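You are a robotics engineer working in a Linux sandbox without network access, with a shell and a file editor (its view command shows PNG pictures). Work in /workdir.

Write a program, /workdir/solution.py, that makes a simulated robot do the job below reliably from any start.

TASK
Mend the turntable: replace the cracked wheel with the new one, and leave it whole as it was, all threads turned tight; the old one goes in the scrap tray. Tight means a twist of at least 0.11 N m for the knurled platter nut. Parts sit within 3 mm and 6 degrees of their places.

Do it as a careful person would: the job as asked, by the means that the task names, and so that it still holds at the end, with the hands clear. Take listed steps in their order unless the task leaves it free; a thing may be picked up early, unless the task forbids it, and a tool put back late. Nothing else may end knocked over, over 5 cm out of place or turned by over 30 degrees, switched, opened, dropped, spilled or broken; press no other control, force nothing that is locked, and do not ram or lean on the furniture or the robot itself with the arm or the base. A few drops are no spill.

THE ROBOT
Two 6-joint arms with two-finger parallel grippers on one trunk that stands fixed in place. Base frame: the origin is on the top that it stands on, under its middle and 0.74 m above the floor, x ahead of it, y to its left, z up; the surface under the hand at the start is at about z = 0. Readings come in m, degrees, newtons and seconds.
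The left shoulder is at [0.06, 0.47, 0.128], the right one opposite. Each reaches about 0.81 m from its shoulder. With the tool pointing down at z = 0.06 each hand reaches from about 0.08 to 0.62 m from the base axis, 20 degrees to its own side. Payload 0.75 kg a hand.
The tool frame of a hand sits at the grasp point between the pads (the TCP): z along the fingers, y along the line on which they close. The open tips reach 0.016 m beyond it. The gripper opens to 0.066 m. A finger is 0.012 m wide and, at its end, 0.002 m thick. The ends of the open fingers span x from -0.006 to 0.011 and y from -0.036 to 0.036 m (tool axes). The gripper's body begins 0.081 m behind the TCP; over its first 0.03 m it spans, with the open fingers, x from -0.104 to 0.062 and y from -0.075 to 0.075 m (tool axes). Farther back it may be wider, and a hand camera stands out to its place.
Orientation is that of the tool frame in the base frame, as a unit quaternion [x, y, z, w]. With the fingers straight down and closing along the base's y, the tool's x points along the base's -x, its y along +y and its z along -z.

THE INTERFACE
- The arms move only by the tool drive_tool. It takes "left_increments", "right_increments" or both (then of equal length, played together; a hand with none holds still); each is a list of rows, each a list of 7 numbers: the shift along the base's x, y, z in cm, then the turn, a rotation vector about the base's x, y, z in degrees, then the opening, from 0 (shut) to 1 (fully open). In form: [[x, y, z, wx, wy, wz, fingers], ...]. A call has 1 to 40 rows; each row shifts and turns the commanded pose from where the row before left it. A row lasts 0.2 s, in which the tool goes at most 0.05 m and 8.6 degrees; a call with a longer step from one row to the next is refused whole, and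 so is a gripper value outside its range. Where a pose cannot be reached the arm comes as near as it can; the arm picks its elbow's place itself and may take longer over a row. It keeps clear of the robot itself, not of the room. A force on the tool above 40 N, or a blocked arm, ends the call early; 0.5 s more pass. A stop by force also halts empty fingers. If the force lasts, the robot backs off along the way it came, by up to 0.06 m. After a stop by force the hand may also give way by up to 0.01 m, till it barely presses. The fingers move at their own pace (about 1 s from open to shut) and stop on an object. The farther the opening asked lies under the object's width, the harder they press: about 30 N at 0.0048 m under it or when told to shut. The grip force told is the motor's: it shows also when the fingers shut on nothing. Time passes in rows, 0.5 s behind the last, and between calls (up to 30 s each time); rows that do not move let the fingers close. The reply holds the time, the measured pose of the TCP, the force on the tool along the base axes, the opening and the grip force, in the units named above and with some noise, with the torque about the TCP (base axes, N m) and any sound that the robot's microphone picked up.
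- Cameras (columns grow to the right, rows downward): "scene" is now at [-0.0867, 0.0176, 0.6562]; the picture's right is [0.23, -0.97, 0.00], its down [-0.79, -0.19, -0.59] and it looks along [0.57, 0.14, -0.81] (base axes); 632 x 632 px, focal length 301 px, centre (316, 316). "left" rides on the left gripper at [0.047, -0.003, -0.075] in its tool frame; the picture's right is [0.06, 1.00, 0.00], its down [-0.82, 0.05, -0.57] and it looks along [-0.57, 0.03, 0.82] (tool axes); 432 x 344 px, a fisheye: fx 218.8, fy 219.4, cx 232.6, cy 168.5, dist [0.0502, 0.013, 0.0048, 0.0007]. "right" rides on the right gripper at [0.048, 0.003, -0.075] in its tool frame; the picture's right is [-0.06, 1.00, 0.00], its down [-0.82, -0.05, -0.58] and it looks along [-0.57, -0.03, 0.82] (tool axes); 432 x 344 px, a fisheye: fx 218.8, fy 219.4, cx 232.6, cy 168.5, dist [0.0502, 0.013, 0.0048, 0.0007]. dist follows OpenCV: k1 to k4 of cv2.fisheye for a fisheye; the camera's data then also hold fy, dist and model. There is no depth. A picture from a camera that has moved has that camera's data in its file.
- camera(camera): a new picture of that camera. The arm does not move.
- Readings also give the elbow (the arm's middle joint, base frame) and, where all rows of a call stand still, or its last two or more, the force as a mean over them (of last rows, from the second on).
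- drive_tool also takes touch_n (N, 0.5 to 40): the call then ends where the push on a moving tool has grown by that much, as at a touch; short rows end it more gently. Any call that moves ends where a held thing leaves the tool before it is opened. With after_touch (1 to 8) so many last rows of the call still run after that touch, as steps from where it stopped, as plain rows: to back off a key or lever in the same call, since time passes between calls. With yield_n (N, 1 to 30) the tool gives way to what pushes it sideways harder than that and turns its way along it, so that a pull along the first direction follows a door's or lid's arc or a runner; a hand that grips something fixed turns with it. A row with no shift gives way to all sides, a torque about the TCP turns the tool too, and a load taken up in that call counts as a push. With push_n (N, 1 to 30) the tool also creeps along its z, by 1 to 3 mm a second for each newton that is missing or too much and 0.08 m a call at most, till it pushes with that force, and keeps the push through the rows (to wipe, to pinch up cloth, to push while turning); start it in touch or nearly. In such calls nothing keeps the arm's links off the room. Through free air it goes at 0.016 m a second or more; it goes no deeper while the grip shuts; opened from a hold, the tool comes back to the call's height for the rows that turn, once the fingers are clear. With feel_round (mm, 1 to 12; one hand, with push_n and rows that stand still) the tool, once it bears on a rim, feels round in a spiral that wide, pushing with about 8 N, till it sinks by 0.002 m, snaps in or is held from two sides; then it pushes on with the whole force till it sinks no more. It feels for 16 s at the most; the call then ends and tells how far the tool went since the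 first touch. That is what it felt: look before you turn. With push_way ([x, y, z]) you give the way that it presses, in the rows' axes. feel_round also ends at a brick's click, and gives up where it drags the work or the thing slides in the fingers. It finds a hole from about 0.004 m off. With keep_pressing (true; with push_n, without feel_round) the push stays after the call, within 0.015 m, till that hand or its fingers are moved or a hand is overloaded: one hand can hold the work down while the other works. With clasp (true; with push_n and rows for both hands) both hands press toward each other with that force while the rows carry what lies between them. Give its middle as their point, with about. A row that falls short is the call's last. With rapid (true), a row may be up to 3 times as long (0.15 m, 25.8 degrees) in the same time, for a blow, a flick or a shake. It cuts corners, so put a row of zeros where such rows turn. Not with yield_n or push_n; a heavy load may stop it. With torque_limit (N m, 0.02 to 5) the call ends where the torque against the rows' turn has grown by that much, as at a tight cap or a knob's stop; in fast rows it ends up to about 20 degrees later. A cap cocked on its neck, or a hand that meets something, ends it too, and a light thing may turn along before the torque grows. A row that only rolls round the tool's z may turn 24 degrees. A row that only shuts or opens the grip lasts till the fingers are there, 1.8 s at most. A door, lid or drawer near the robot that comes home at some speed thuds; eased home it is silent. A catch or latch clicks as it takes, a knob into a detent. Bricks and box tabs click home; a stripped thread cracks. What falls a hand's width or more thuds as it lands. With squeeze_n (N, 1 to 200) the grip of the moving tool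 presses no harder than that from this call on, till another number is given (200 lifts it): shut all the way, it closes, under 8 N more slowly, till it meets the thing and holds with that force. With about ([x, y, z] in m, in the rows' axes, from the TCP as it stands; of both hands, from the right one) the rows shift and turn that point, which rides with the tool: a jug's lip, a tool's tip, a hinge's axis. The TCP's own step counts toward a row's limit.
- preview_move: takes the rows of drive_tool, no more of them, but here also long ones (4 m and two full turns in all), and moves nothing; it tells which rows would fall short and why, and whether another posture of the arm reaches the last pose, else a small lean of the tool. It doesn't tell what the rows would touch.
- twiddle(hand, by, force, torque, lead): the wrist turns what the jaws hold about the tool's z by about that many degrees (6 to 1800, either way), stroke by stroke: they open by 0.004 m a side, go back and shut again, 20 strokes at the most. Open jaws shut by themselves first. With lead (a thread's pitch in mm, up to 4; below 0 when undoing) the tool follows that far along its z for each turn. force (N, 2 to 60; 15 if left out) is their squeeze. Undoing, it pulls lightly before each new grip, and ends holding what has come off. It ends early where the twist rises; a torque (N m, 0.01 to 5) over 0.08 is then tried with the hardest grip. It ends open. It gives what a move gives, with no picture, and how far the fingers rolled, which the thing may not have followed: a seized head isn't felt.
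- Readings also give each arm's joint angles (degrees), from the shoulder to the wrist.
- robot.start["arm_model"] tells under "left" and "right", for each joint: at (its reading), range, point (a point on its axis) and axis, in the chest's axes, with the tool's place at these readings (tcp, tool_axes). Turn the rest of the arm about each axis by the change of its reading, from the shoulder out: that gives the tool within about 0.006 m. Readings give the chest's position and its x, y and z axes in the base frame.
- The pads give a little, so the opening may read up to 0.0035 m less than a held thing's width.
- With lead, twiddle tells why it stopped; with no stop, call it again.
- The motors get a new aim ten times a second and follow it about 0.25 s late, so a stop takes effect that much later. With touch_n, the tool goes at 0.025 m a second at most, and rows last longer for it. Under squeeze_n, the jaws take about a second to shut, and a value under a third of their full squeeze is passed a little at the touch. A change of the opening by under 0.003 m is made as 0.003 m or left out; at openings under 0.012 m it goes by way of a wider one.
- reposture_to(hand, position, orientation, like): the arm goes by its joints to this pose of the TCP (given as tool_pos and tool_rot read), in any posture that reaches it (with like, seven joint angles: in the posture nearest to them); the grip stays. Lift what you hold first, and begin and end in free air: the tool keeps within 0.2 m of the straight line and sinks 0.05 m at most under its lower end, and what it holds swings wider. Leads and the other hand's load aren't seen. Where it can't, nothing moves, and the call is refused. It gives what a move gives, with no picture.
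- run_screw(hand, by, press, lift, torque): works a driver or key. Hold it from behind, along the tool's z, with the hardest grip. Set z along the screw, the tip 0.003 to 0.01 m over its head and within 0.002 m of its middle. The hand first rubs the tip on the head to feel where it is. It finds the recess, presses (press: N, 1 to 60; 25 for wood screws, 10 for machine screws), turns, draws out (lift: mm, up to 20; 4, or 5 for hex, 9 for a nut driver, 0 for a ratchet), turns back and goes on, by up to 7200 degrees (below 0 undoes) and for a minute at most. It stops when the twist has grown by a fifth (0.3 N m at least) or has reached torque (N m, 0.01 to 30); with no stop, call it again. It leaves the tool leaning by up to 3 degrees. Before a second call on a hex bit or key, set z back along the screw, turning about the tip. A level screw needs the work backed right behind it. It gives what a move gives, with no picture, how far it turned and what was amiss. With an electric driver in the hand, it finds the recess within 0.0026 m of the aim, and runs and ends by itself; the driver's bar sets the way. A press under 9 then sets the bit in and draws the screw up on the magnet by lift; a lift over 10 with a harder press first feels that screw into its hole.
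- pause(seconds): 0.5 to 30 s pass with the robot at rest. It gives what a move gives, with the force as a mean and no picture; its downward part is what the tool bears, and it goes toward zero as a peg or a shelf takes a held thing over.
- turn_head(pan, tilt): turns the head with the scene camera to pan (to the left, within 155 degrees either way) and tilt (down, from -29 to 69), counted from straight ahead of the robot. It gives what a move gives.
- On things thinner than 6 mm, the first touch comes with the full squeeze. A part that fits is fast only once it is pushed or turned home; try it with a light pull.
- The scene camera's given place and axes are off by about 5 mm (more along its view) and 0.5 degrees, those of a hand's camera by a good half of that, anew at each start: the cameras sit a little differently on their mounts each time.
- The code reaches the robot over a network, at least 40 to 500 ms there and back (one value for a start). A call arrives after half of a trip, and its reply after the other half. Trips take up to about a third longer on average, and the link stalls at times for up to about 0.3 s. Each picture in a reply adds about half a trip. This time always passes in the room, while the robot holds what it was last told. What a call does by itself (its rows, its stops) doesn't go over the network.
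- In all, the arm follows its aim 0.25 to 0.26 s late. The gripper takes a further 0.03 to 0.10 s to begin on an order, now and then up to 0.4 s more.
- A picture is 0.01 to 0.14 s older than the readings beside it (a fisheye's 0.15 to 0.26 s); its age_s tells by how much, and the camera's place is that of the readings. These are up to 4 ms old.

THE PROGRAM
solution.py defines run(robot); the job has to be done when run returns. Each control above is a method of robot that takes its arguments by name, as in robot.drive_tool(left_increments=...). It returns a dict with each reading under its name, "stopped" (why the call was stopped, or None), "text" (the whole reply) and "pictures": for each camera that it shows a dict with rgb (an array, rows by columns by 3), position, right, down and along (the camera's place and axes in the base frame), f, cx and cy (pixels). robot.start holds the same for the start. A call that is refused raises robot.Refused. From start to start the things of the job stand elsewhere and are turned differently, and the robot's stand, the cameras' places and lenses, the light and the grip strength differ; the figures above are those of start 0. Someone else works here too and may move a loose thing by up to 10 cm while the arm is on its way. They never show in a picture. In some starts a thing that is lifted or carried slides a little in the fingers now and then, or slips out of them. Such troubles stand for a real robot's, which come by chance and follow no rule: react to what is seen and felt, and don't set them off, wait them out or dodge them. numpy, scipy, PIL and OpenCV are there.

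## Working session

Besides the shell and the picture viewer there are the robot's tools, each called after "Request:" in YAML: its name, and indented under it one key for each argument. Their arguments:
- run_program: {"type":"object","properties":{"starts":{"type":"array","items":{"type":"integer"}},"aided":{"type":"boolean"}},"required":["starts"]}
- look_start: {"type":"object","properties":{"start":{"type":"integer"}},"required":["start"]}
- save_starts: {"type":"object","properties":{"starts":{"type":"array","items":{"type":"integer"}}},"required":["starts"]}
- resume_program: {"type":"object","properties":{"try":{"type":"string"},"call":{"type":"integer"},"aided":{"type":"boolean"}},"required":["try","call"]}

Start 0 reads:
time: 0.0
left_tool_pos: [0.3278, 0.3104, 0.2473]
left_tool_rot: [0.001, 1.0, 0.004, -0.005]
left_force: [-0.4, -0.1, -0.8]
left_torque: [0.04, 0.0, 0.01]
left_grip_width: 0.066
left_grip_force: 0.1
left_joint angles: [30.9, -8.4, 0.0, 95.8, -0.1, 93.4, 30.7]
left_elbow: [0.0731, 0.4622, 0.4341]
right_tool_pos: [0.3951, -0.4705, 0.2027]
right_tool_rot: [0.0, 1.0, -0.001, -0.008]
right_force: [0.5, 0.4, 0.5]
right_torque: [0.0, 0.0, -0.02]
right_grip_width: 0.066
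right_grip_force: 0.1
right_joint angles: [0.0, -3.8, 0.0, 99.3, -0.1, 85.4, -0.1]
right_elbow: [0.1001, -0.4698, 0.4309]
chest position: [0.0002, 0.0001, 0.1279]
chest axes: [[1.0, 0.0, 0.0], [0.0, 1.0, 0.0], [0.0, 0.0, 1.0]]
head pan, tilt: [13.6, 53.9]
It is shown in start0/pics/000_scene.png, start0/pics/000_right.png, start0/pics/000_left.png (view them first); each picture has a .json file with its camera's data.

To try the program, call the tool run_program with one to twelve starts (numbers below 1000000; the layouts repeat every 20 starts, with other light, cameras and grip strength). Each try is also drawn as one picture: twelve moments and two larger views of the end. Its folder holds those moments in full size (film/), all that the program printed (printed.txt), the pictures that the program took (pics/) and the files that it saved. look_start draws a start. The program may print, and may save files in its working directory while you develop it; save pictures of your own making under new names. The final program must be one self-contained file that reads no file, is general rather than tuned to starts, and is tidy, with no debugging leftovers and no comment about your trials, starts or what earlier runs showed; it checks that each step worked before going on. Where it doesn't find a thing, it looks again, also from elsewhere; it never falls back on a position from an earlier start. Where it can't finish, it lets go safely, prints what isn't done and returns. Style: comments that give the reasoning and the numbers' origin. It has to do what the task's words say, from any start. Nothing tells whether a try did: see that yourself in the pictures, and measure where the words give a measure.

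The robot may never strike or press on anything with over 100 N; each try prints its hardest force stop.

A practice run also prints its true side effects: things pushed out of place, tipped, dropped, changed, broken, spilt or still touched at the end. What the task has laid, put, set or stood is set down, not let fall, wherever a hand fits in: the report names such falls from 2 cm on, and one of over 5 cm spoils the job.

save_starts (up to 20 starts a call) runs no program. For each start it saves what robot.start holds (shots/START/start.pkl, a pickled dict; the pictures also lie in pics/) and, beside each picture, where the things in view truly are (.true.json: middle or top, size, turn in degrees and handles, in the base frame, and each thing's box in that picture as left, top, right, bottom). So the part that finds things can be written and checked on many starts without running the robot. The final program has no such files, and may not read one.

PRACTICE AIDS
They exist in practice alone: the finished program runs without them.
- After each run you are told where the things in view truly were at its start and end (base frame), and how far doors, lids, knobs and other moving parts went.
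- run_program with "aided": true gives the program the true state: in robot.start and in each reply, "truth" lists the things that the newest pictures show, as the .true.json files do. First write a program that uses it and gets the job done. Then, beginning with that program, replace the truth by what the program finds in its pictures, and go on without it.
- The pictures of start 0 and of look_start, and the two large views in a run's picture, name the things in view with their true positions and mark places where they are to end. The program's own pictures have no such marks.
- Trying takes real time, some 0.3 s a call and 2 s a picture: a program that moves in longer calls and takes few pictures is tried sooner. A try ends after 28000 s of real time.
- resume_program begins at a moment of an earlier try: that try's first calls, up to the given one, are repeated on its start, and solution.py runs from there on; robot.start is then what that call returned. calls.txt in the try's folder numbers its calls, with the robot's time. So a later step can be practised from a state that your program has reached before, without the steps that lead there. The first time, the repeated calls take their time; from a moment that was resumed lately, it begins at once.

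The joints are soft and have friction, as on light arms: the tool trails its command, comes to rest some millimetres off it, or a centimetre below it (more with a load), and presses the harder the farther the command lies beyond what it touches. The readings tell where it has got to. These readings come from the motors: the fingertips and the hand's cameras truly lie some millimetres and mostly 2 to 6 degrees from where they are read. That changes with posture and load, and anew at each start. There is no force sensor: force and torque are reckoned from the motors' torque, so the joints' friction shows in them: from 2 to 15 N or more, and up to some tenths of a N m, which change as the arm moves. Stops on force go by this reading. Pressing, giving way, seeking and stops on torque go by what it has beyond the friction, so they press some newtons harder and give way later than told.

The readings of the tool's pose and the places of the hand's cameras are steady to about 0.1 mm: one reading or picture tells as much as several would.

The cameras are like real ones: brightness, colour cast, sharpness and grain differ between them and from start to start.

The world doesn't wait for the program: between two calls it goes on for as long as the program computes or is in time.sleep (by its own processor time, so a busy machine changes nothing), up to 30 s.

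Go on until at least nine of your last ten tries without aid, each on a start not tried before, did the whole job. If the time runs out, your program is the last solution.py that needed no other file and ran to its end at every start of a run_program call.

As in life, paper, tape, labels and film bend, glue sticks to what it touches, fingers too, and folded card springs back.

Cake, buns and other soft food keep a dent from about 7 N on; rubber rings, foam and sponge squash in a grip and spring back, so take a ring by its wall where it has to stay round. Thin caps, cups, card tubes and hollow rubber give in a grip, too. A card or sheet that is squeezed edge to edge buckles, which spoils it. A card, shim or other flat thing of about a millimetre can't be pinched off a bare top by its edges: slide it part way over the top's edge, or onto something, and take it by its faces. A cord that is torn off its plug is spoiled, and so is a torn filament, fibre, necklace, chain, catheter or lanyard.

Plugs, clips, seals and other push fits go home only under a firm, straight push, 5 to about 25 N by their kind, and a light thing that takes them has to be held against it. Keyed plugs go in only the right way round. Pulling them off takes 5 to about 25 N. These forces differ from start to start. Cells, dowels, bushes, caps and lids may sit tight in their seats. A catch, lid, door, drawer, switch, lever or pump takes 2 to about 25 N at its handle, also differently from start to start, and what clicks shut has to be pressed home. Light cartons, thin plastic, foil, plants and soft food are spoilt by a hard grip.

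```bash
cd /workdir; ls -laR . | head -50; cat start0/pics/*.json; nproc; free -g; python3 -c "import cv2, scipy, numpy; print(cv2.__version__, scipy.__version__, numpy.__version__)"
```

```text
.:
total 16
drwxr-xr-x  4 agent agent 4096 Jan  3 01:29 .
drwxr-xr-x 22 root  root  4096 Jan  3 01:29 ..
drwxr-xr-x  2 agent agent 4096 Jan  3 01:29 pics
drwxr-xr-x  3 agent agent 4096 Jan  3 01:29 start0

./pics:
total 8
drwxr-xr-x 2 agent agent 4096 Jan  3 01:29 .
drwxr-xr-x 4 agent agent 4096 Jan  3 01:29 ..

./start0:
total 12
drwxr-xr-x 3 agent agent 4096 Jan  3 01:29 .
drwxr-xr-x 4 agent agent 4096 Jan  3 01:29 ..
drwxr-xr-x 2 agent agent 4096 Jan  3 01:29 pics

./start0/pics:
total 972
drwxr-xr-x 2 agent agent   4096 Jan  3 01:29 .
drwxr-xr-x 3 agent agent   4096 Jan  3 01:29 ..
-rw-r--r-- 1 agent agent    272 Jan  1  1970 000_left.json
-rw-r--r-- 1 agent agent 235210 Jan  1  1970 000_left.png
-rw-r--r-- 1 agent agent    274 Jan  1  1970 000_right.json
-rw-r--r-- 1 agent agent 169438 Jan  1  1970 000_right.png
-rw-r--r-- 1 agent agent    198 Jan  1  1970 000_scene.json
-rw-r--r-- 1 agent agent 563897 Jan  1  1970 000_scene.png
{"position": [0.2804, 0.3066, 0.3229], "right": [-0.0575, 0.9984, 0.0085], "down": [0.8242, 0.0427, 0.5648], "along": [0.5635, 0.0395, -0.8252], "f": 218.8, "cx": 232.6, "cy": 168.5, "fy": 219.4, "dist": [0.0502, 0.013, 0.0048, 0.0007], "model": "fisheye", "age_s": 0.244}{"position": [0.3486, -0.4667, 0.2793], "right": [0.0602, 0.9982, -0.0035], "down": [0.8266, -0.0479, 0.5608], "along": [0.5595, -0.0367, -0.828], "f": 218.8, "cx": 232.6, "cy": 168.5, "fy": 219.4, "dist": [0.0502, 0.013, 0.0048, 0.0007], "model": "fisheye", "age_s": 0.225}{"position": [-0.0867, 0.0176, 0.6562], "right": [0.2344, -0.9721, 0.0], "down": [-0.785, -0.1893, -0.5899], "along":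 [0.5735, 0.1383, -0.8075], "f": 300.7, "cx": 316.0, "cy": 316.0, "age_s": 0.044}2
               total        used        free      shared  buff/cache   available
Mem:               3           0           3           0           0           3
Swap:              0           0           0
4.12.0 1.16.1 2.3.5
```

View /workdir/start0/pics/000_scene.png

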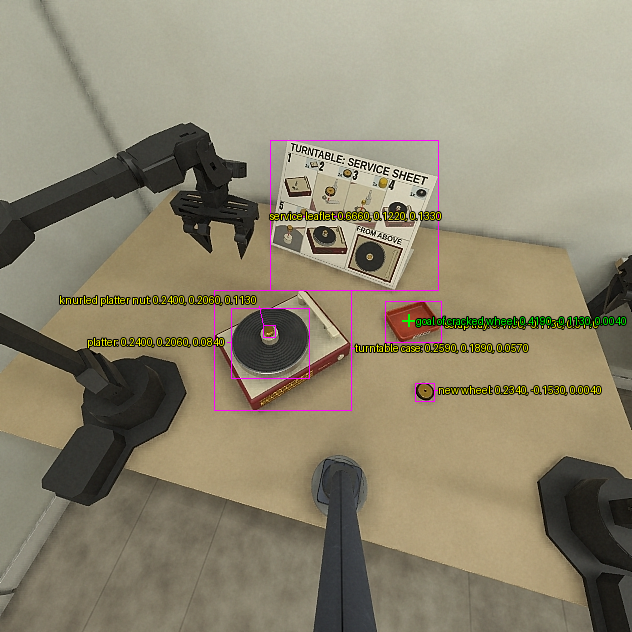

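View /workdir/start0/pics/000_right.png

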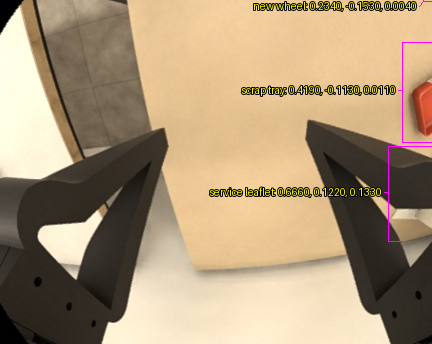

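View /workdir/start0/pics/000_left.png

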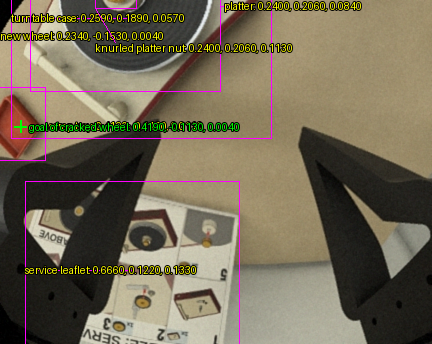

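Request:
save_starts:
  starts: [0,1,2,3,4,5,6,7,8,9,10,11,12,13,14,15,16,17,18,19]

```text
shots/0: start.pkl, pics/000_scene.true.json, pics/000_right.true.json, pics/000_left.true.json
shots/1: start.pkl, pics/000_scene.true.json, pics/000_right.true.json, pics/000_left.true.json
shots/2: start.pkl, pics/000_scene.true.json, pics/000_right.true.json, pics/000_left.true.json
shots/3: start.pkl, pics/000_scene.true.json, pics/000_right.true.json, pics/000_left.true.json
shots/4: start.pkl, pics/000_scene.true.json, pics/000_right.true.json, pics/000_left.true.json
shots/5: start.pkl, pics/000_scene.true.json, pics/000_right.true.json, pics/000_left.true.json
shots/6: start.pkl, pics/000_scene.true.json, pics/000_right.true.json, pics/000_left.true.json
shots/7: start.pkl, pics/000_scene.true.json, pics/000_right.true.json, pics/000_left.true.json
shots/8: start.pkl, pics/000_scene.true.json, pics/000_right.true.json, pics/000_left.true.json
shots/9: start.pkl, pics/000_scene.true.json, pics/000_right.true.json, pics/000_left.true.json
shots/10: start.pkl, pics/000_scene.true.json, pics/000_right.true.json, pics/000_left.true.json
shots/11: start.pkl, pics/000_scene.true.json, pics/000_right.true.json, pics/000_left.true.json
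shots/12: start.pkl, pics/000_scene.true.json, pics/000_right.true.json, pics/000_left.true.json
shots/13: start.pkl, pics/000_scene.true.json, pics/000_right.true.json, pics/000_left.true.json
shots/14: start.pkl, pics/000_scene.true.json, pics/000_right.true.json, pics/000_left.true.json
shots/15: start.pkl, pics/000_scene.true.json, pics/000_right.true.json, pics/000_left.true.json
shots/16: start.pkl, pics/000_scene.true.json, pics/000_right.true.json, pics/000_left.true.json
shots/17: start.pkl, pics/000_scene.true.json, pics/000_right.true.json, pics/000_left.true.json
shots/18: start.pkl, pics/000_scene.true.json, pics/000_right.true.json, pics/000_left.true.json
shots/19: start.pkl, pics/000_scene.true.json, pics/000_right.true.json, pics/000_left.true.json
```

```bash
cd /workdir; ls -R shots | head -40; cat shots/0/pics/*scene*.true.json
```

```text
shots:
0
1
10
11
12
13
14
15
16
17
18
19
2
3
4
5
6
7
8
9

shots/0:
pics
start.pkl

shots/0/pics:
000_left.json
000_left.png
000_left.true.json
000_right.json
000_right.png
000_right.true.json
000_scene.json
000_scene.png
000_scene.true.json

shots/1:
pics
start.pkl
{"time_s": 0.0, "things": [{"name": "turntable case", "centre": [0.259, 0.189, 0.057], "size": [0.26, 0.2, 0.114], "yaw": -43.0, "tilt": 0, "foot_top_z": [0.0, 0.114], "box": [214, 290, 351, 410]}, {"name": "new wheel", "centre": [0.234, -0.153, 0.004], "size": [0.04, 0.04, 0.008], "yaw": 145.0, "tilt": 0, "foot_top_z": [0.0, 0.008], "box": [415, 383, 434, 401]}, {"name": "platter", "centre": [0.24, 0.206, 0.084], "size": [0.172, 0.172, 0.043], "yaw": -43.0, "tilt": 0, "foot_top_z": [0.062, 0.105], "box": [231, 308, 309, 378]}, {"name": "knurled platter nut", "centre": [0.24, 0.206, 0.113], "size": [0.024, 0.024, 0.014], "yaw": -43.0, "tilt": 0, "foot_top_z":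 [0.106, 0.12], "box": [263, 325, 275, 337]}, {"name": "scrap tray", "top": [0.419, -0.113, 0.004], "size": [0.108, 0.078], "yaw": -56.0}, {"name": "scrap tray", "centre": [0.419, -0.113, 0.011], "size": [0.12, 0.09, 0.022], "yaw": -56.0, "tilt": 0, "foot_top_z": [0.0, 0.022], "box": [385, 301, 441, 342]}, {"name": "service leaflet", "centre": [0.666, 0.122, 0.133], "size": [0.42, 0.193, 0.265], "yaw": -104.0, "tilt": 0, "foot_top_z": [0.0, 0.265], "box": [270, 140, 438, 290]}]}
```

```bash
cd /workdir; python3 -c "
import pickle, json, numpy as np
s=pickle.load(open('shots/0/start.pkl','rb'))
for k,v in s.items():
    if k=='pictures':
        for c,p in v.items(): print(c,{a:(b if a!='rgb' else b.shape) for a,b in p.items()})
    else: print(k,':',v)
for i in range(20):
    t=json.load(open(f'shots/{i}/pics/000_scene.true.json'))
    s=pickle.load(open(f'shots/{i}/start.pkl','rb'))
    print(i, ' | '.join(f\"{x['name'][:9]} {x.get('centre',x.get('top'))} {x['yaw']}\" for x in t['things'] if 'centre' in x))
    print('    sizes', [x['size'] for x in t['things'] if 'centre' in x])
    print('    ', s['left_tool_pos'], s['right_tool_pos'], s['pictures']['scene']['position'], s['chest position'], s['head pan, tilt'])
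"
python3 -c "
import cv2, numpy as np
ims=[cv2.imread(f'/workdir/shots/{i}/pics/000_scene.png') for i in range(20)]
for k in range(2):
    rows=[np.hstack([cv2.resize(x,(474,474),interpolation=cv2.INTER_AREA) for x in ims[k*10+r*4:min(k*10+r*4+4,k*10+10)]]+[np.zeros((474,474,3),np.uint8)]*(2 if r==2 else 0)) for r in range(3)]
    cv2.imwrite(f'/workdir/pics/all{k}.png',np.vstack(rows))
im=ims[0][130:420,200:460]
cv2.imwrite('/workdir/pics/z0.png',cv2.resize(im,None,fx=4,fy=4,interpolation=cv2.INTER_CUBIC))
"
```

```text
stopped : None
text : time: 0.0
left_tool_pos: [0.3278, 0.3104, 0.2473]
left_tool_rot: [0.001, 1.0, 0.004, -0.005]
left_force: [-0.4, -0.1, -0.8]
left_torque: [0.04, 0.0, 0.01]
left_grip_width: 0.066
left_grip_force: 0.1
left_joint angles: [30.9, -8.4, 0.0, 95.8, -0.1, 93.4, 30.7]
left_elbow: [0.0731, 0.4622, 0.4341]
right_tool_pos: [0.3951, -0.4705, 0.2027]
right_tool_rot: [0.0, 1.0, -0.001, -0.008]
right_force: [0.5, 0.4, 0.5]
right_torque: [0.0, 0.0, -0.02]
right_grip_width: 0.066
right_grip_force: 0.1
right_joint angles: [0.0, -3.8, 0.0, 99.3, -0.1, 85.4, -0.1]
right_elbow: [0.1001, -0.4698, 0.4309]
chest position: [0.0002, 0.0001, 0.1279]
chest axes: [[1.0, 0.0, 0.0], [0.0, 1.0, 0.0], [0.0, 0.0, 1.0]]
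head pan, tilt: [13.6, 53.9]
time : 0.0
left_tool_pos : [0.3278, 0.3104, 0.2473]
left_tool_rot : [0.001, 1.0, 0.004, -0.005]
left_force : [-0.4, -0.1, -0.8]
left_torque : [0.04, 0.0, 0.01]
left_grip_width : 0.066
left_grip_force : 0.1
left_joint angles : [30.9, -8.4, 0.0, 95.8, -0.1, 93.4, 30.7]
left_elbow : [0.0731, 0.4622, 0.4341]
right_tool_pos : [0.3951, -0.4705, 0.2027]
right_tool_rot : [0.0, 1.0, -0.001, -0.008]
right_force : [0.5, 0.4, 0.5]
right_torque : [0.0, 0.0, -0.02]
right_grip_width : 0.066
right_grip_force : 0.1
right_joint angles : [0.0, -3.8, 0.0, 99.3, -0.1, 85.4, -0.1]
right_elbow : [0.1001, -0.4698, 0.4309]
chest position : [0.0002, 0.0001, 0.1279]
chest axes : [[1.0, 0.0, 0.0], [0.0, 1.0, 0.0], [0.0, 0.0, 1.0]]
head pan, tilt : [13.6, 53.9]
scene {'position': array([-0.0867,  0.0176,  0.6562]), 'right': array([ 0.2344, -0.9721,  0.    ]), 'down': array([-0.785 , -0.1893, -0.5899]), 'along': array([ 0.5735,  0.1383, -0.8075]), 'f': 300.7, 'cx': 316.0, 'cy': 316.0, 'age_s': 0.044, 'rgb': (632, 632, 3)}
right {'position': array([ 0.3486, -0.4667,  0.2793]), 'right': array([ 0.0602,  0.9982, -0.0035]), 'down': array([ 0.8266, -0.0479,  0.5608]), 'along': array([ 0.5595, -0.0367, -0.828 ]), 'f': 218.8, 'cx': 232.6, 'cy': 168.5, 'fy': 219.4, 'dist': array([0.0502, 0.013 , 0.0048, 0.0007]), 'model': 'fisheye', 'age_s': 0.225, 'rgb': (344, 432, 3)}
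left {'position': array([0.2804, 0.3066, 0.3229]), 'right': array([-0.0575,  0.9984,  0.0085]), 'down': array([0.8242, 0.0427, 0.5648]), 'along': array([ 0.5635,  0.0395, -0.8252]), 'f': 218.8, 'cx': 232.6, 'cy': 168.5, 'fy': 219.4, 'dist': array([0.0502, 0.013 , 0.0048, 0.0007]), 'model': 'fisheye', 'age_s': 0.244, 'rgb': (344, 432, 3)}
arm_model : {'left': {'at': [30.86, -8.42, 0.0, 95.85, -0.05, 93.41, 30.73], 'range': [[-175.0, 175.0], [-104.0, 70.0], [0.0, 0.0], [2.0, 178.0], [-175.0, 175.0], [-105.0, 126.0], [-175.0, 175.0]], 'point': [[0.06, 0.47, -0.048], [0.06, 0.47, 0.0], [0.06, 0.47, 0.0], [0.0729, 0.4623, 0.3055], [0.2444, 0.3599, 0.3145], [0.3301, 0.3086, 0.319], [0.3289, 0.3095, 0.2143]], 'axis': [[0.0, 0.0, -1.0], [0.5129, 0.8585, 0.0], [0.0, 0.0, 0.0], [0.5129, 0.8585, 0.0], [-0.8576, 0.5124, -0.0449], [0.5128, 0.8585, 0.0009], [0.012, -0.0082, 0.9999]], 'slides': [False, False, False, False, False, False, False], 'tcp': [0.3278, 0.3103, 0.1193], 'tool_axes': [[-0.9999, 0.0014, 0.0112], [0.0015, 1.0, 0.0082], [-0.0112, 0.0082, -0.9999]]}, 'right': {'at': [-0.02, -3.79, 0.0, 99.34, -0.11, 85.39, -0.06], 'range': [[-175.0, 175.0], [-104.0, 70.0], [0.0, 0.0], [2.0, 178.0], [-175.0, 175.0], [-105.0, 126.0], [-175.0, 175.0]], 'point': [[0.06, -0.47, -0.048], [0.06, -0.47, 0.0], [0.06, -0.47, 0.0], [0.0996, -0.47, 0.3033], [0.2987, -0.4701, 0.284], [0.3982, -0.4701, 0.2743], [0.3965, -0.4703, 0.1695]], 'axis': [[0.0, 0.0, 1.0], [0.0004, 1.0, 0.0], [0.0, 0.0, 0.0], [0.0004, 1.0, 0.0], [0.9953, -0.0004, -0.0968], [0.0002, 1.0, -0.002], [-0.0165, -0.002, -0.9999]], 'slides': [False, False, False, False, False, False, False], 'tcp': [0.395, -0.4705, 0.0746], 'tool_axes': [[-0.9999, 0.0, 0.0157], [0.0, 1.0, -0.002], [-0.0157, -0.002, -0.9999]]}}
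0 turntable [0.259, 0.189, 0.057] -43.0 | new wheel [0.234, -0.153, 0.004] 145.0 | platter [0.24, 0.206, 0.084] -43.0 | knurled p [0.24, 0.206, 0.113] -43.0 | scrap tra [0.419, -0.113, 0.011] -56.0 | service l [0.666, 0.122, 0.133] -104.0
    sizes [[0.26, 0.2, 0.114], [0.04, 0.04, 0.008], [0.172, 0.172, 0.043], [0.024, 0.024, 0.014], [0.12, 0.09, 0.022], [0.42, 0.193, 0.265]]
     [0.3278, 0.3104, 0.2473] [0.3951, -0.4705, 0.2027] [-0.0867  0.0176  0.6562] [0.0002, 0.0001, 0.1279] [13.6, 53.9]
1 turntable [0.215, 0.178, 0.057] -61.0 | new wheel [0.151, -0.075, 0.004] 104.0 | platter [0.203, 0.201, 0.084] -61.0 | knurled p [0.203, 0.201, 0.113] -61.0 | scrap tra [0.275, -0.165, 0.011] 114.0 | service l [0.503, 0.102, 0.133] -92.0
    sizes [[0.26, 0.2, 0.114], [0.04, 0.04, 0.008], [0.172, 0.172, 0.043], [0.024, 0.024, 0.014], [0.12, 0.09, 0.022], [0.42, 0.193, 0.265]]
     [0.2733, 0.3164, 0.3576] [0.3953, -0.4697, 0.2028] [-0.1068  0.0208  0.6389] [-0.0, -0.0001, 0.128] [21.3, 68.8]
2 turntable [0.258, 0.226, 0.057] -87.0 | new wheel [0.194, -0.049, 0.004] 106.0 | platter [0.257, 0.252, 0.084] -87.0 | knurled p [0.257, 0.252, 0.113] -87.0 | service l [0.579, 0.154, 0.133] -83.0
    sizes [[0.26, 0.2, 0.114], [0.04, 0.04, 0.008], [0.172, 0.172, 0.043], [0.024, 0.024, 0.014], [0.42, 0.193, 0.265]]
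     [0.3672, 0.4282, 0.2935] [0.3949, -0.4698, 0.203] [-0.0885  0.0251  0.6567] [0.0001, 0.0001, 0.1279] [19.4, 53.5]
3 turntable [0.389, 0.087, 0.057] -84.0 | new wheel [0.175, -0.154, 0.004] 60.0 | platter [0.387, 0.113, 0.084] -84.0 | knurled p [0.387, 0.113, 0.113] -84.0 | scrap tra [0.356, -0.166, 0.011] -31.0 | service l [0.662, 0.108, 0.133] -86.0
    sizes [[0.26, 0.2, 0.114], [0.04, 0.04, 0.008], [0.172, 0.172, 0.043], [0.024, 0.024, 0.014], [0.12, 0.09, 0.022], [0.42, 0.193, 0.265]]
     [0.304, 0.1792, 0.2469] [0.3388, -0.0975, 0.246] [-0.0843  0.0165  0.6589] [0.0001, 0.0, 0.1281] [12.3, 51.8]
4 turntable [0.292, 0.24, 0.057] -67.0 | new wheel [0.324, 0.006, 0.004] 137.0 | platter [0.282, 0.264, 0.084] -67.0 | knurled p [0.282, 0.264, 0.113] -67.0 | scrap tra [0.391, -0.161, 0.011] 106.0
    sizes [[0.26, 0.2, 0.114], [0.04, 0.04, 0.008], [0.172, 0.172, 0.043], [0.024, 0.024, 0.014], [0.12, 0.09, 0.022]]
     [0.3048, 0.3437, 0.348] [0.3952, -0.4702, 0.2031] [-0.0941  0.0194  0.6488] [0.0, 0.0001, 0.1279] [16.5, 59.8]
5 turntable [0.26, 0.121, 0.057] -85.0 | new wheel [0.261, -0.193, 0.004] -26.0 | platter [0.257, 0.147, 0.084] -85.0 | knurled p [0.257, 0.147, 0.113] -85.0 | scrap tra [0.431, -0.101, 0.011] -90.0 | service l [0.651, 0.155, 0.133] -82.0
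    sizes [[0.26, 0.2, 0.114], [0.04, 0.04, 0.008], [0.172, 0.172, 0.043], [0.024, 0.024, 0.014], [0.12, 0.09, 0.022], [0.42, 0.193, 0.265]]
     [0.2838, 0.2112, 0.2891] [0.2865, -0.0361, 0.2448] [-0.0833  0.0011  0.6579] [-0.0002, -0.0, 0.1282] [0.8, 52.6]
6 turntable [0.295, 0.064, 0.057] -94.0 | new wheel [0.162, -0.176, 0.004] 48.0 | platter [0.297, 0.09, 0.084] -94.0 | knurled p [0.297, 0.09, 0.113] -94.0 | scrap tra [0.325, -0.198, 0.011] -64.0 | service l [0.602, -0.111, 0.133] -90.0
    sizes [[0.26, 0.2, 0.114], [0.04, 0.04, 0.008], [0.172, 0.172, 0.043], [0.024, 0.024, 0.014], [0.12, 0.09, 0.022], [0.42, 0.193, 0.265]]
     [0.3061, 0.1762, 0.2463] [0.2751, -0.0853, 0.2828] [-0.0887 -0.0089  0.652 ] [-0.0, -0.0001, 0.1278] [-7.1, 57.1]
7 turntable [0.184, 0.233, 0.057] -73.0 | new wheel [0.162, -0.102, 0.004] 145.0 | platter [0.176, 0.258, 0.084] -73.0 | knurled p [0.176, 0.258, 0.113] -73.0 | scrap tra [0.301, -0.107, 0.011] -99.0
    sizes [[0.26, 0.2, 0.114], [0.04, 0.04, 0.008], [0.172, 0.172, 0.043], [0.024, 0.024, 0.014], [0.12, 0.09, 0.022]]
     [0.2627, 0.3943, 0.3474] [0.3956, -0.4712, 0.2033] [-0.0915  0.0252  0.6534] [-0.0001, -0.0001, 0.1283] [20.2, 56.0]
8 turntable [0.27, 0.054, 0.057] -142.0 | new wheel [0.263, -0.293, 0.004] -149.0 | platter [0.291, 0.07, 0.084] -142.0 | knurled p [0.291, 0.07, 0.113] -142.0 | scrap tra [0.378, -0.281, 0.011] -71.0 | service l [0.591, 0.052, 0.133] -92.0
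    sizes [[0.26, 0.2, 0.114], [0.04, 0.04, 0.008], [0.172, 0.172, 0.043], [0.024, 0.024, 0.014], [0.12, 0.09, 0.022], [0.42, 0.193, 0.265]]
     [0.3343, 0.1105, 0.2457] [0.316, -0.1558, 0.2465] [-0.0845  0.0021  0.6564] [0.0, 0.0001, 0.1281] [1.6, 53.7]
9 turntable [0.343, 0.222, 0.057] -79.0 | new wheel [0.321, 0.017, 0.004] -163.0 | platter [0.338, 0.248, 0.084] -79.0 | knurled p [0.338, 0.248, 0.113] -79.0 | service l [0.602, 0.214, 0.133] -92.0 | scrap tra [0.439, -0.084, 0.011] -99.0
    sizes [[0.26, 0.2, 0.114], [0.04, 0.04, 0.008], [0.172, 0.172, 0.043], [0.024, 0.024, 0.014], [0.42, 0.193, 0.265], [0.12, 0.09, 0.022]]
     [0.3058, 0.4026, 0.3098] [0.3947, -0.4698, 0.2026] [-0.0816  0.0164  0.6627] [0.0002, 0.0002, 0.128] [11.8, 49.1]
10 turntable [0.361, 0.172, 0.057] -52.0 | new wheel [0.174, -0.09, 0.004] -147.0 | platter [0.345, 0.192, 0.084] -52.0 | knurled p [0.345, 0.192, 0.113] -52.0 | scrap tra [0.373, -0.207, 0.011] 119.0 | service l [0.675, 0.055, 0.133] -91.0
    sizes [[0.26, 0.2, 0.114], [0.04, 0.04, 0.008], [0.172, 0.172, 0.043], [0.024, 0.024, 0.014], [0.12, 0.09, 0.022], [0.42, 0.193, 0.265]]
     [0.3908, 0.3548, 0.2472] [0.2886, -0.0133, 0.2453] [-0.08    0.009   0.6632] [-0.0, 0.0001, 0.1281] [6.5, 48.7]
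11 turntable [0.386, 0.093, 0.057] -87.0 | new wheel [0.33, -0.13, 0.004] 149.0 | platter [0.385, 0.119, 0.084] -87.0 | knurled p [0.385, 0.119, 0.113] -87.0 | scrap tra [0.184, -0.067, 0.011] 0.0 | service l [0.645, -0.043, 0.133] -87.0
    sizes [[0.26, 0.2, 0.114], [0.04, 0.04, 0.008], [0.172, 0.172, 0.043], [0.024, 0.024, 0.014], [0.12, 0.09, 0.022], [0.42, 0.193, 0.265]]
     [0.3752, 0.266, 0.2469] [0.2762, -0.0825, 0.2723] [-0.0927  0.0049  0.6475] [-0.0001, 0.0, 0.128] [4.2, 60.8]
12 turntable [0.274, 0.234, 0.057] -123.0 | new wheel [0.145, -0.079, 0.004] 171.0 | platter [0.288, 0.256, 0.084] -123.0 | knurled p [0.288, 0.256, 0.113] -123.0 | service l [0.587, 0.222, 0.133] -94.0
    sizes [[0.26, 0.2, 0.114], [0.04, 0.04, 0.008], [0.172, 0.172, 0.043], [0.024, 0.024, 0.014], [0.42, 0.193, 0.265]]
     [0.2956, 0.3935, 0.2877] [0.3951, -0.4695, 0.2032] [-0.0917  0.0218  0.6519] [-0.0001, -0.0, 0.1281] [17.7, 57.2]
13 turntable [0.281, 0.156, 0.057] -156.0 | new wheel [0.306, -0.066, 0.004] 123.0 | platter [0.305, 0.166, 0.084] -156.0 | knurled p [0.305, 0.166, 0.113] -156.0 | scrap tra [0.339, -0.203, 0.011] -120.0 | service l [0.596, 0.045, 0.133] -99.0
    sizes [[0.26, 0.2, 0.114], [0.04, 0.04, 0.008], [0.172, 0.172, 0.043], [0.024, 0.024, 0.014], [0.12, 0.09, 0.022], [0.42, 0.193, 0.265]]
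     [0.4117, 0.4274, 0.2805] [0.2877, -0.0262, 0.2456] [-0.0904  0.0014  0.6497] [-0.0, 0.0001, 0.1281] [1.2, 59.0]
14 turntable [0.219, 0.142, 0.057] -103.0 | new wheel [0.287, -0.155, 0.004] -105.0 | platter [0.224, 0.167, 0.084] -103.0 | knurled p [0.224, 0.167, 0.113] -103.0 | scrap tra [0.417, -0.111, 0.011] -70.0 | service l [0.644, 0.123, 0.133] -88.0
    sizes [[0.26, 0.2, 0.114], [0.04, 0.04, 0.008], [0.172, 0.172, 0.043], [0.024, 0.024, 0.014], [0.12, 0.09, 0.022], [0.42, 0.193, 0.265]]
     [0.3293, 0.3216, 0.2733] [0.2884, -0.0123, 0.2452] [-0.1036  0.0189  0.6406] [-0.0001, -0.0001, 0.1278] [18.6, 67.1]
15 turntable [0.252, 0.259, 0.057] -126.0 | new wheel [0.349, 0.059, 0.004] 92.0 | platter [0.267, 0.28, 0.084] -126.0 | knurled p [0.267, 0.28, 0.113] -126.0 | service l [0.58, 0.194, 0.133] -83.0
    sizes [[0.26, 0.2, 0.114], [0.04, 0.04, 0.008], [0.172, 0.172, 0.043], [0.024, 0.024, 0.014], [0.42, 0.193, 0.265]]
     [0.3435, 0.4007, 0.2711] [0.395, -0.4692, 0.2029] [-0.0932  0.0328  0.6551] [-0.0, -0.0, 0.1278] [26.1, 54.7]
16 turntable [0.18, 0.015, 0.057] -95.0 | new wheel [0.123, -0.186, 0.004] 3.0 | platter [0.182, 0.041, 0.084] -95.0 | knurled p [0.182, 0.041, 0.113] -95.0 | service l [0.45, 0.112, 0.133] -103.0 | scrap tra [0.301, -0.26, 0.011] 111.0
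    sizes [[0.26, 0.2, 0.114], [0.04, 0.04, 0.008], [0.172, 0.172, 0.043], [0.024, 0.024, 0.014], [0.42, 0.193, 0.265], [0.12, 0.09, 0.022]]
     [0.338, 0.0985, 0.2459] [0.3443, -0.234, 0.2466] [-0.0966 -0.0008  0.6438] [0.0, 0.0001, 0.1279] [-0.7, 64.0]
17 turntable [0.263, 0.265, 0.057] -75.0 | new wheel [0.403, -0.009, 0.004] -168.0 | platter [0.257, 0.29, 0.084] -75.0 | knurled p [0.257, 0.29, 0.113] -75.0 | service l [0.562, 0.21, 0.133] -85.0 | scrap tra [0.281, -0.121, 0.011] -77.0
    sizes [[0.26, 0.2, 0.114], [0.04, 0.04, 0.008], [0.172, 0.172, 0.043], [0.024, 0.024, 0.014], [0.42, 0.193, 0.265], [0.12, 0.09, 0.022]]
     [0.3379, 0.3683, 0.3237] [0.3956, -0.4691, 0.2032] [-0.0904  0.0221  0.6534] [-0.0002, 0.0001, 0.128] [17.6, 56.1]
18 turntable [0.248, 0.111, 0.057] -65.0 | new wheel [0.445, 0.053, 0.004] 56.0 | platter [0.237, 0.135, 0.084] -65.0 | knurled p [0.237, 0.135, 0.113] -65.0 | scrap tra [0.357, -0.174, 0.011] -112.0 | service l [0.64, 0.113, 0.133] -98.0
    sizes [[0.26, 0.2, 0.114], [0.04, 0.04, 0.008], [0.172, 0.172, 0.043], [0.024, 0.024, 0.014], [0.12, 0.09, 0.022], [0.42, 0.193, 0.265]]
     [0.2817, 0.2142, 0.3239] [0.3953, -0.4695, 0.2031] [-0.0965  0.0044  0.644 ] [0.0001, 0.0002, 0.128] [4.0, 63.9]
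19 turntable [0.295, 0.174, 0.057] -65.0 | new wheel [0.231, -0.171, 0.004] -114.0 | platter [0.284, 0.198, 0.084] -65.0 | knurled p [0.284, 0.198, 0.113] -65.0 | scrap tra [0.349, -0.095, 0.011] -143.0 | service l [0.619, 0.02, 0.133] -76.0
    sizes [[0.26, 0.2, 0.114], [0.04, 0.04, 0.008], [0.172, 0.172, 0.043], [0.024, 0.024, 0.014], [0.12, 0.09, 0.022], [0.42, 0.193, 0.265]]
     [0.2891, 0.3023, 0.3473] [0.2885, -0.0103, 0.2442] [-0.0855  0.0174  0.6576] [0.0003, 0.0, 0.128] [13.1, 52.8]
```

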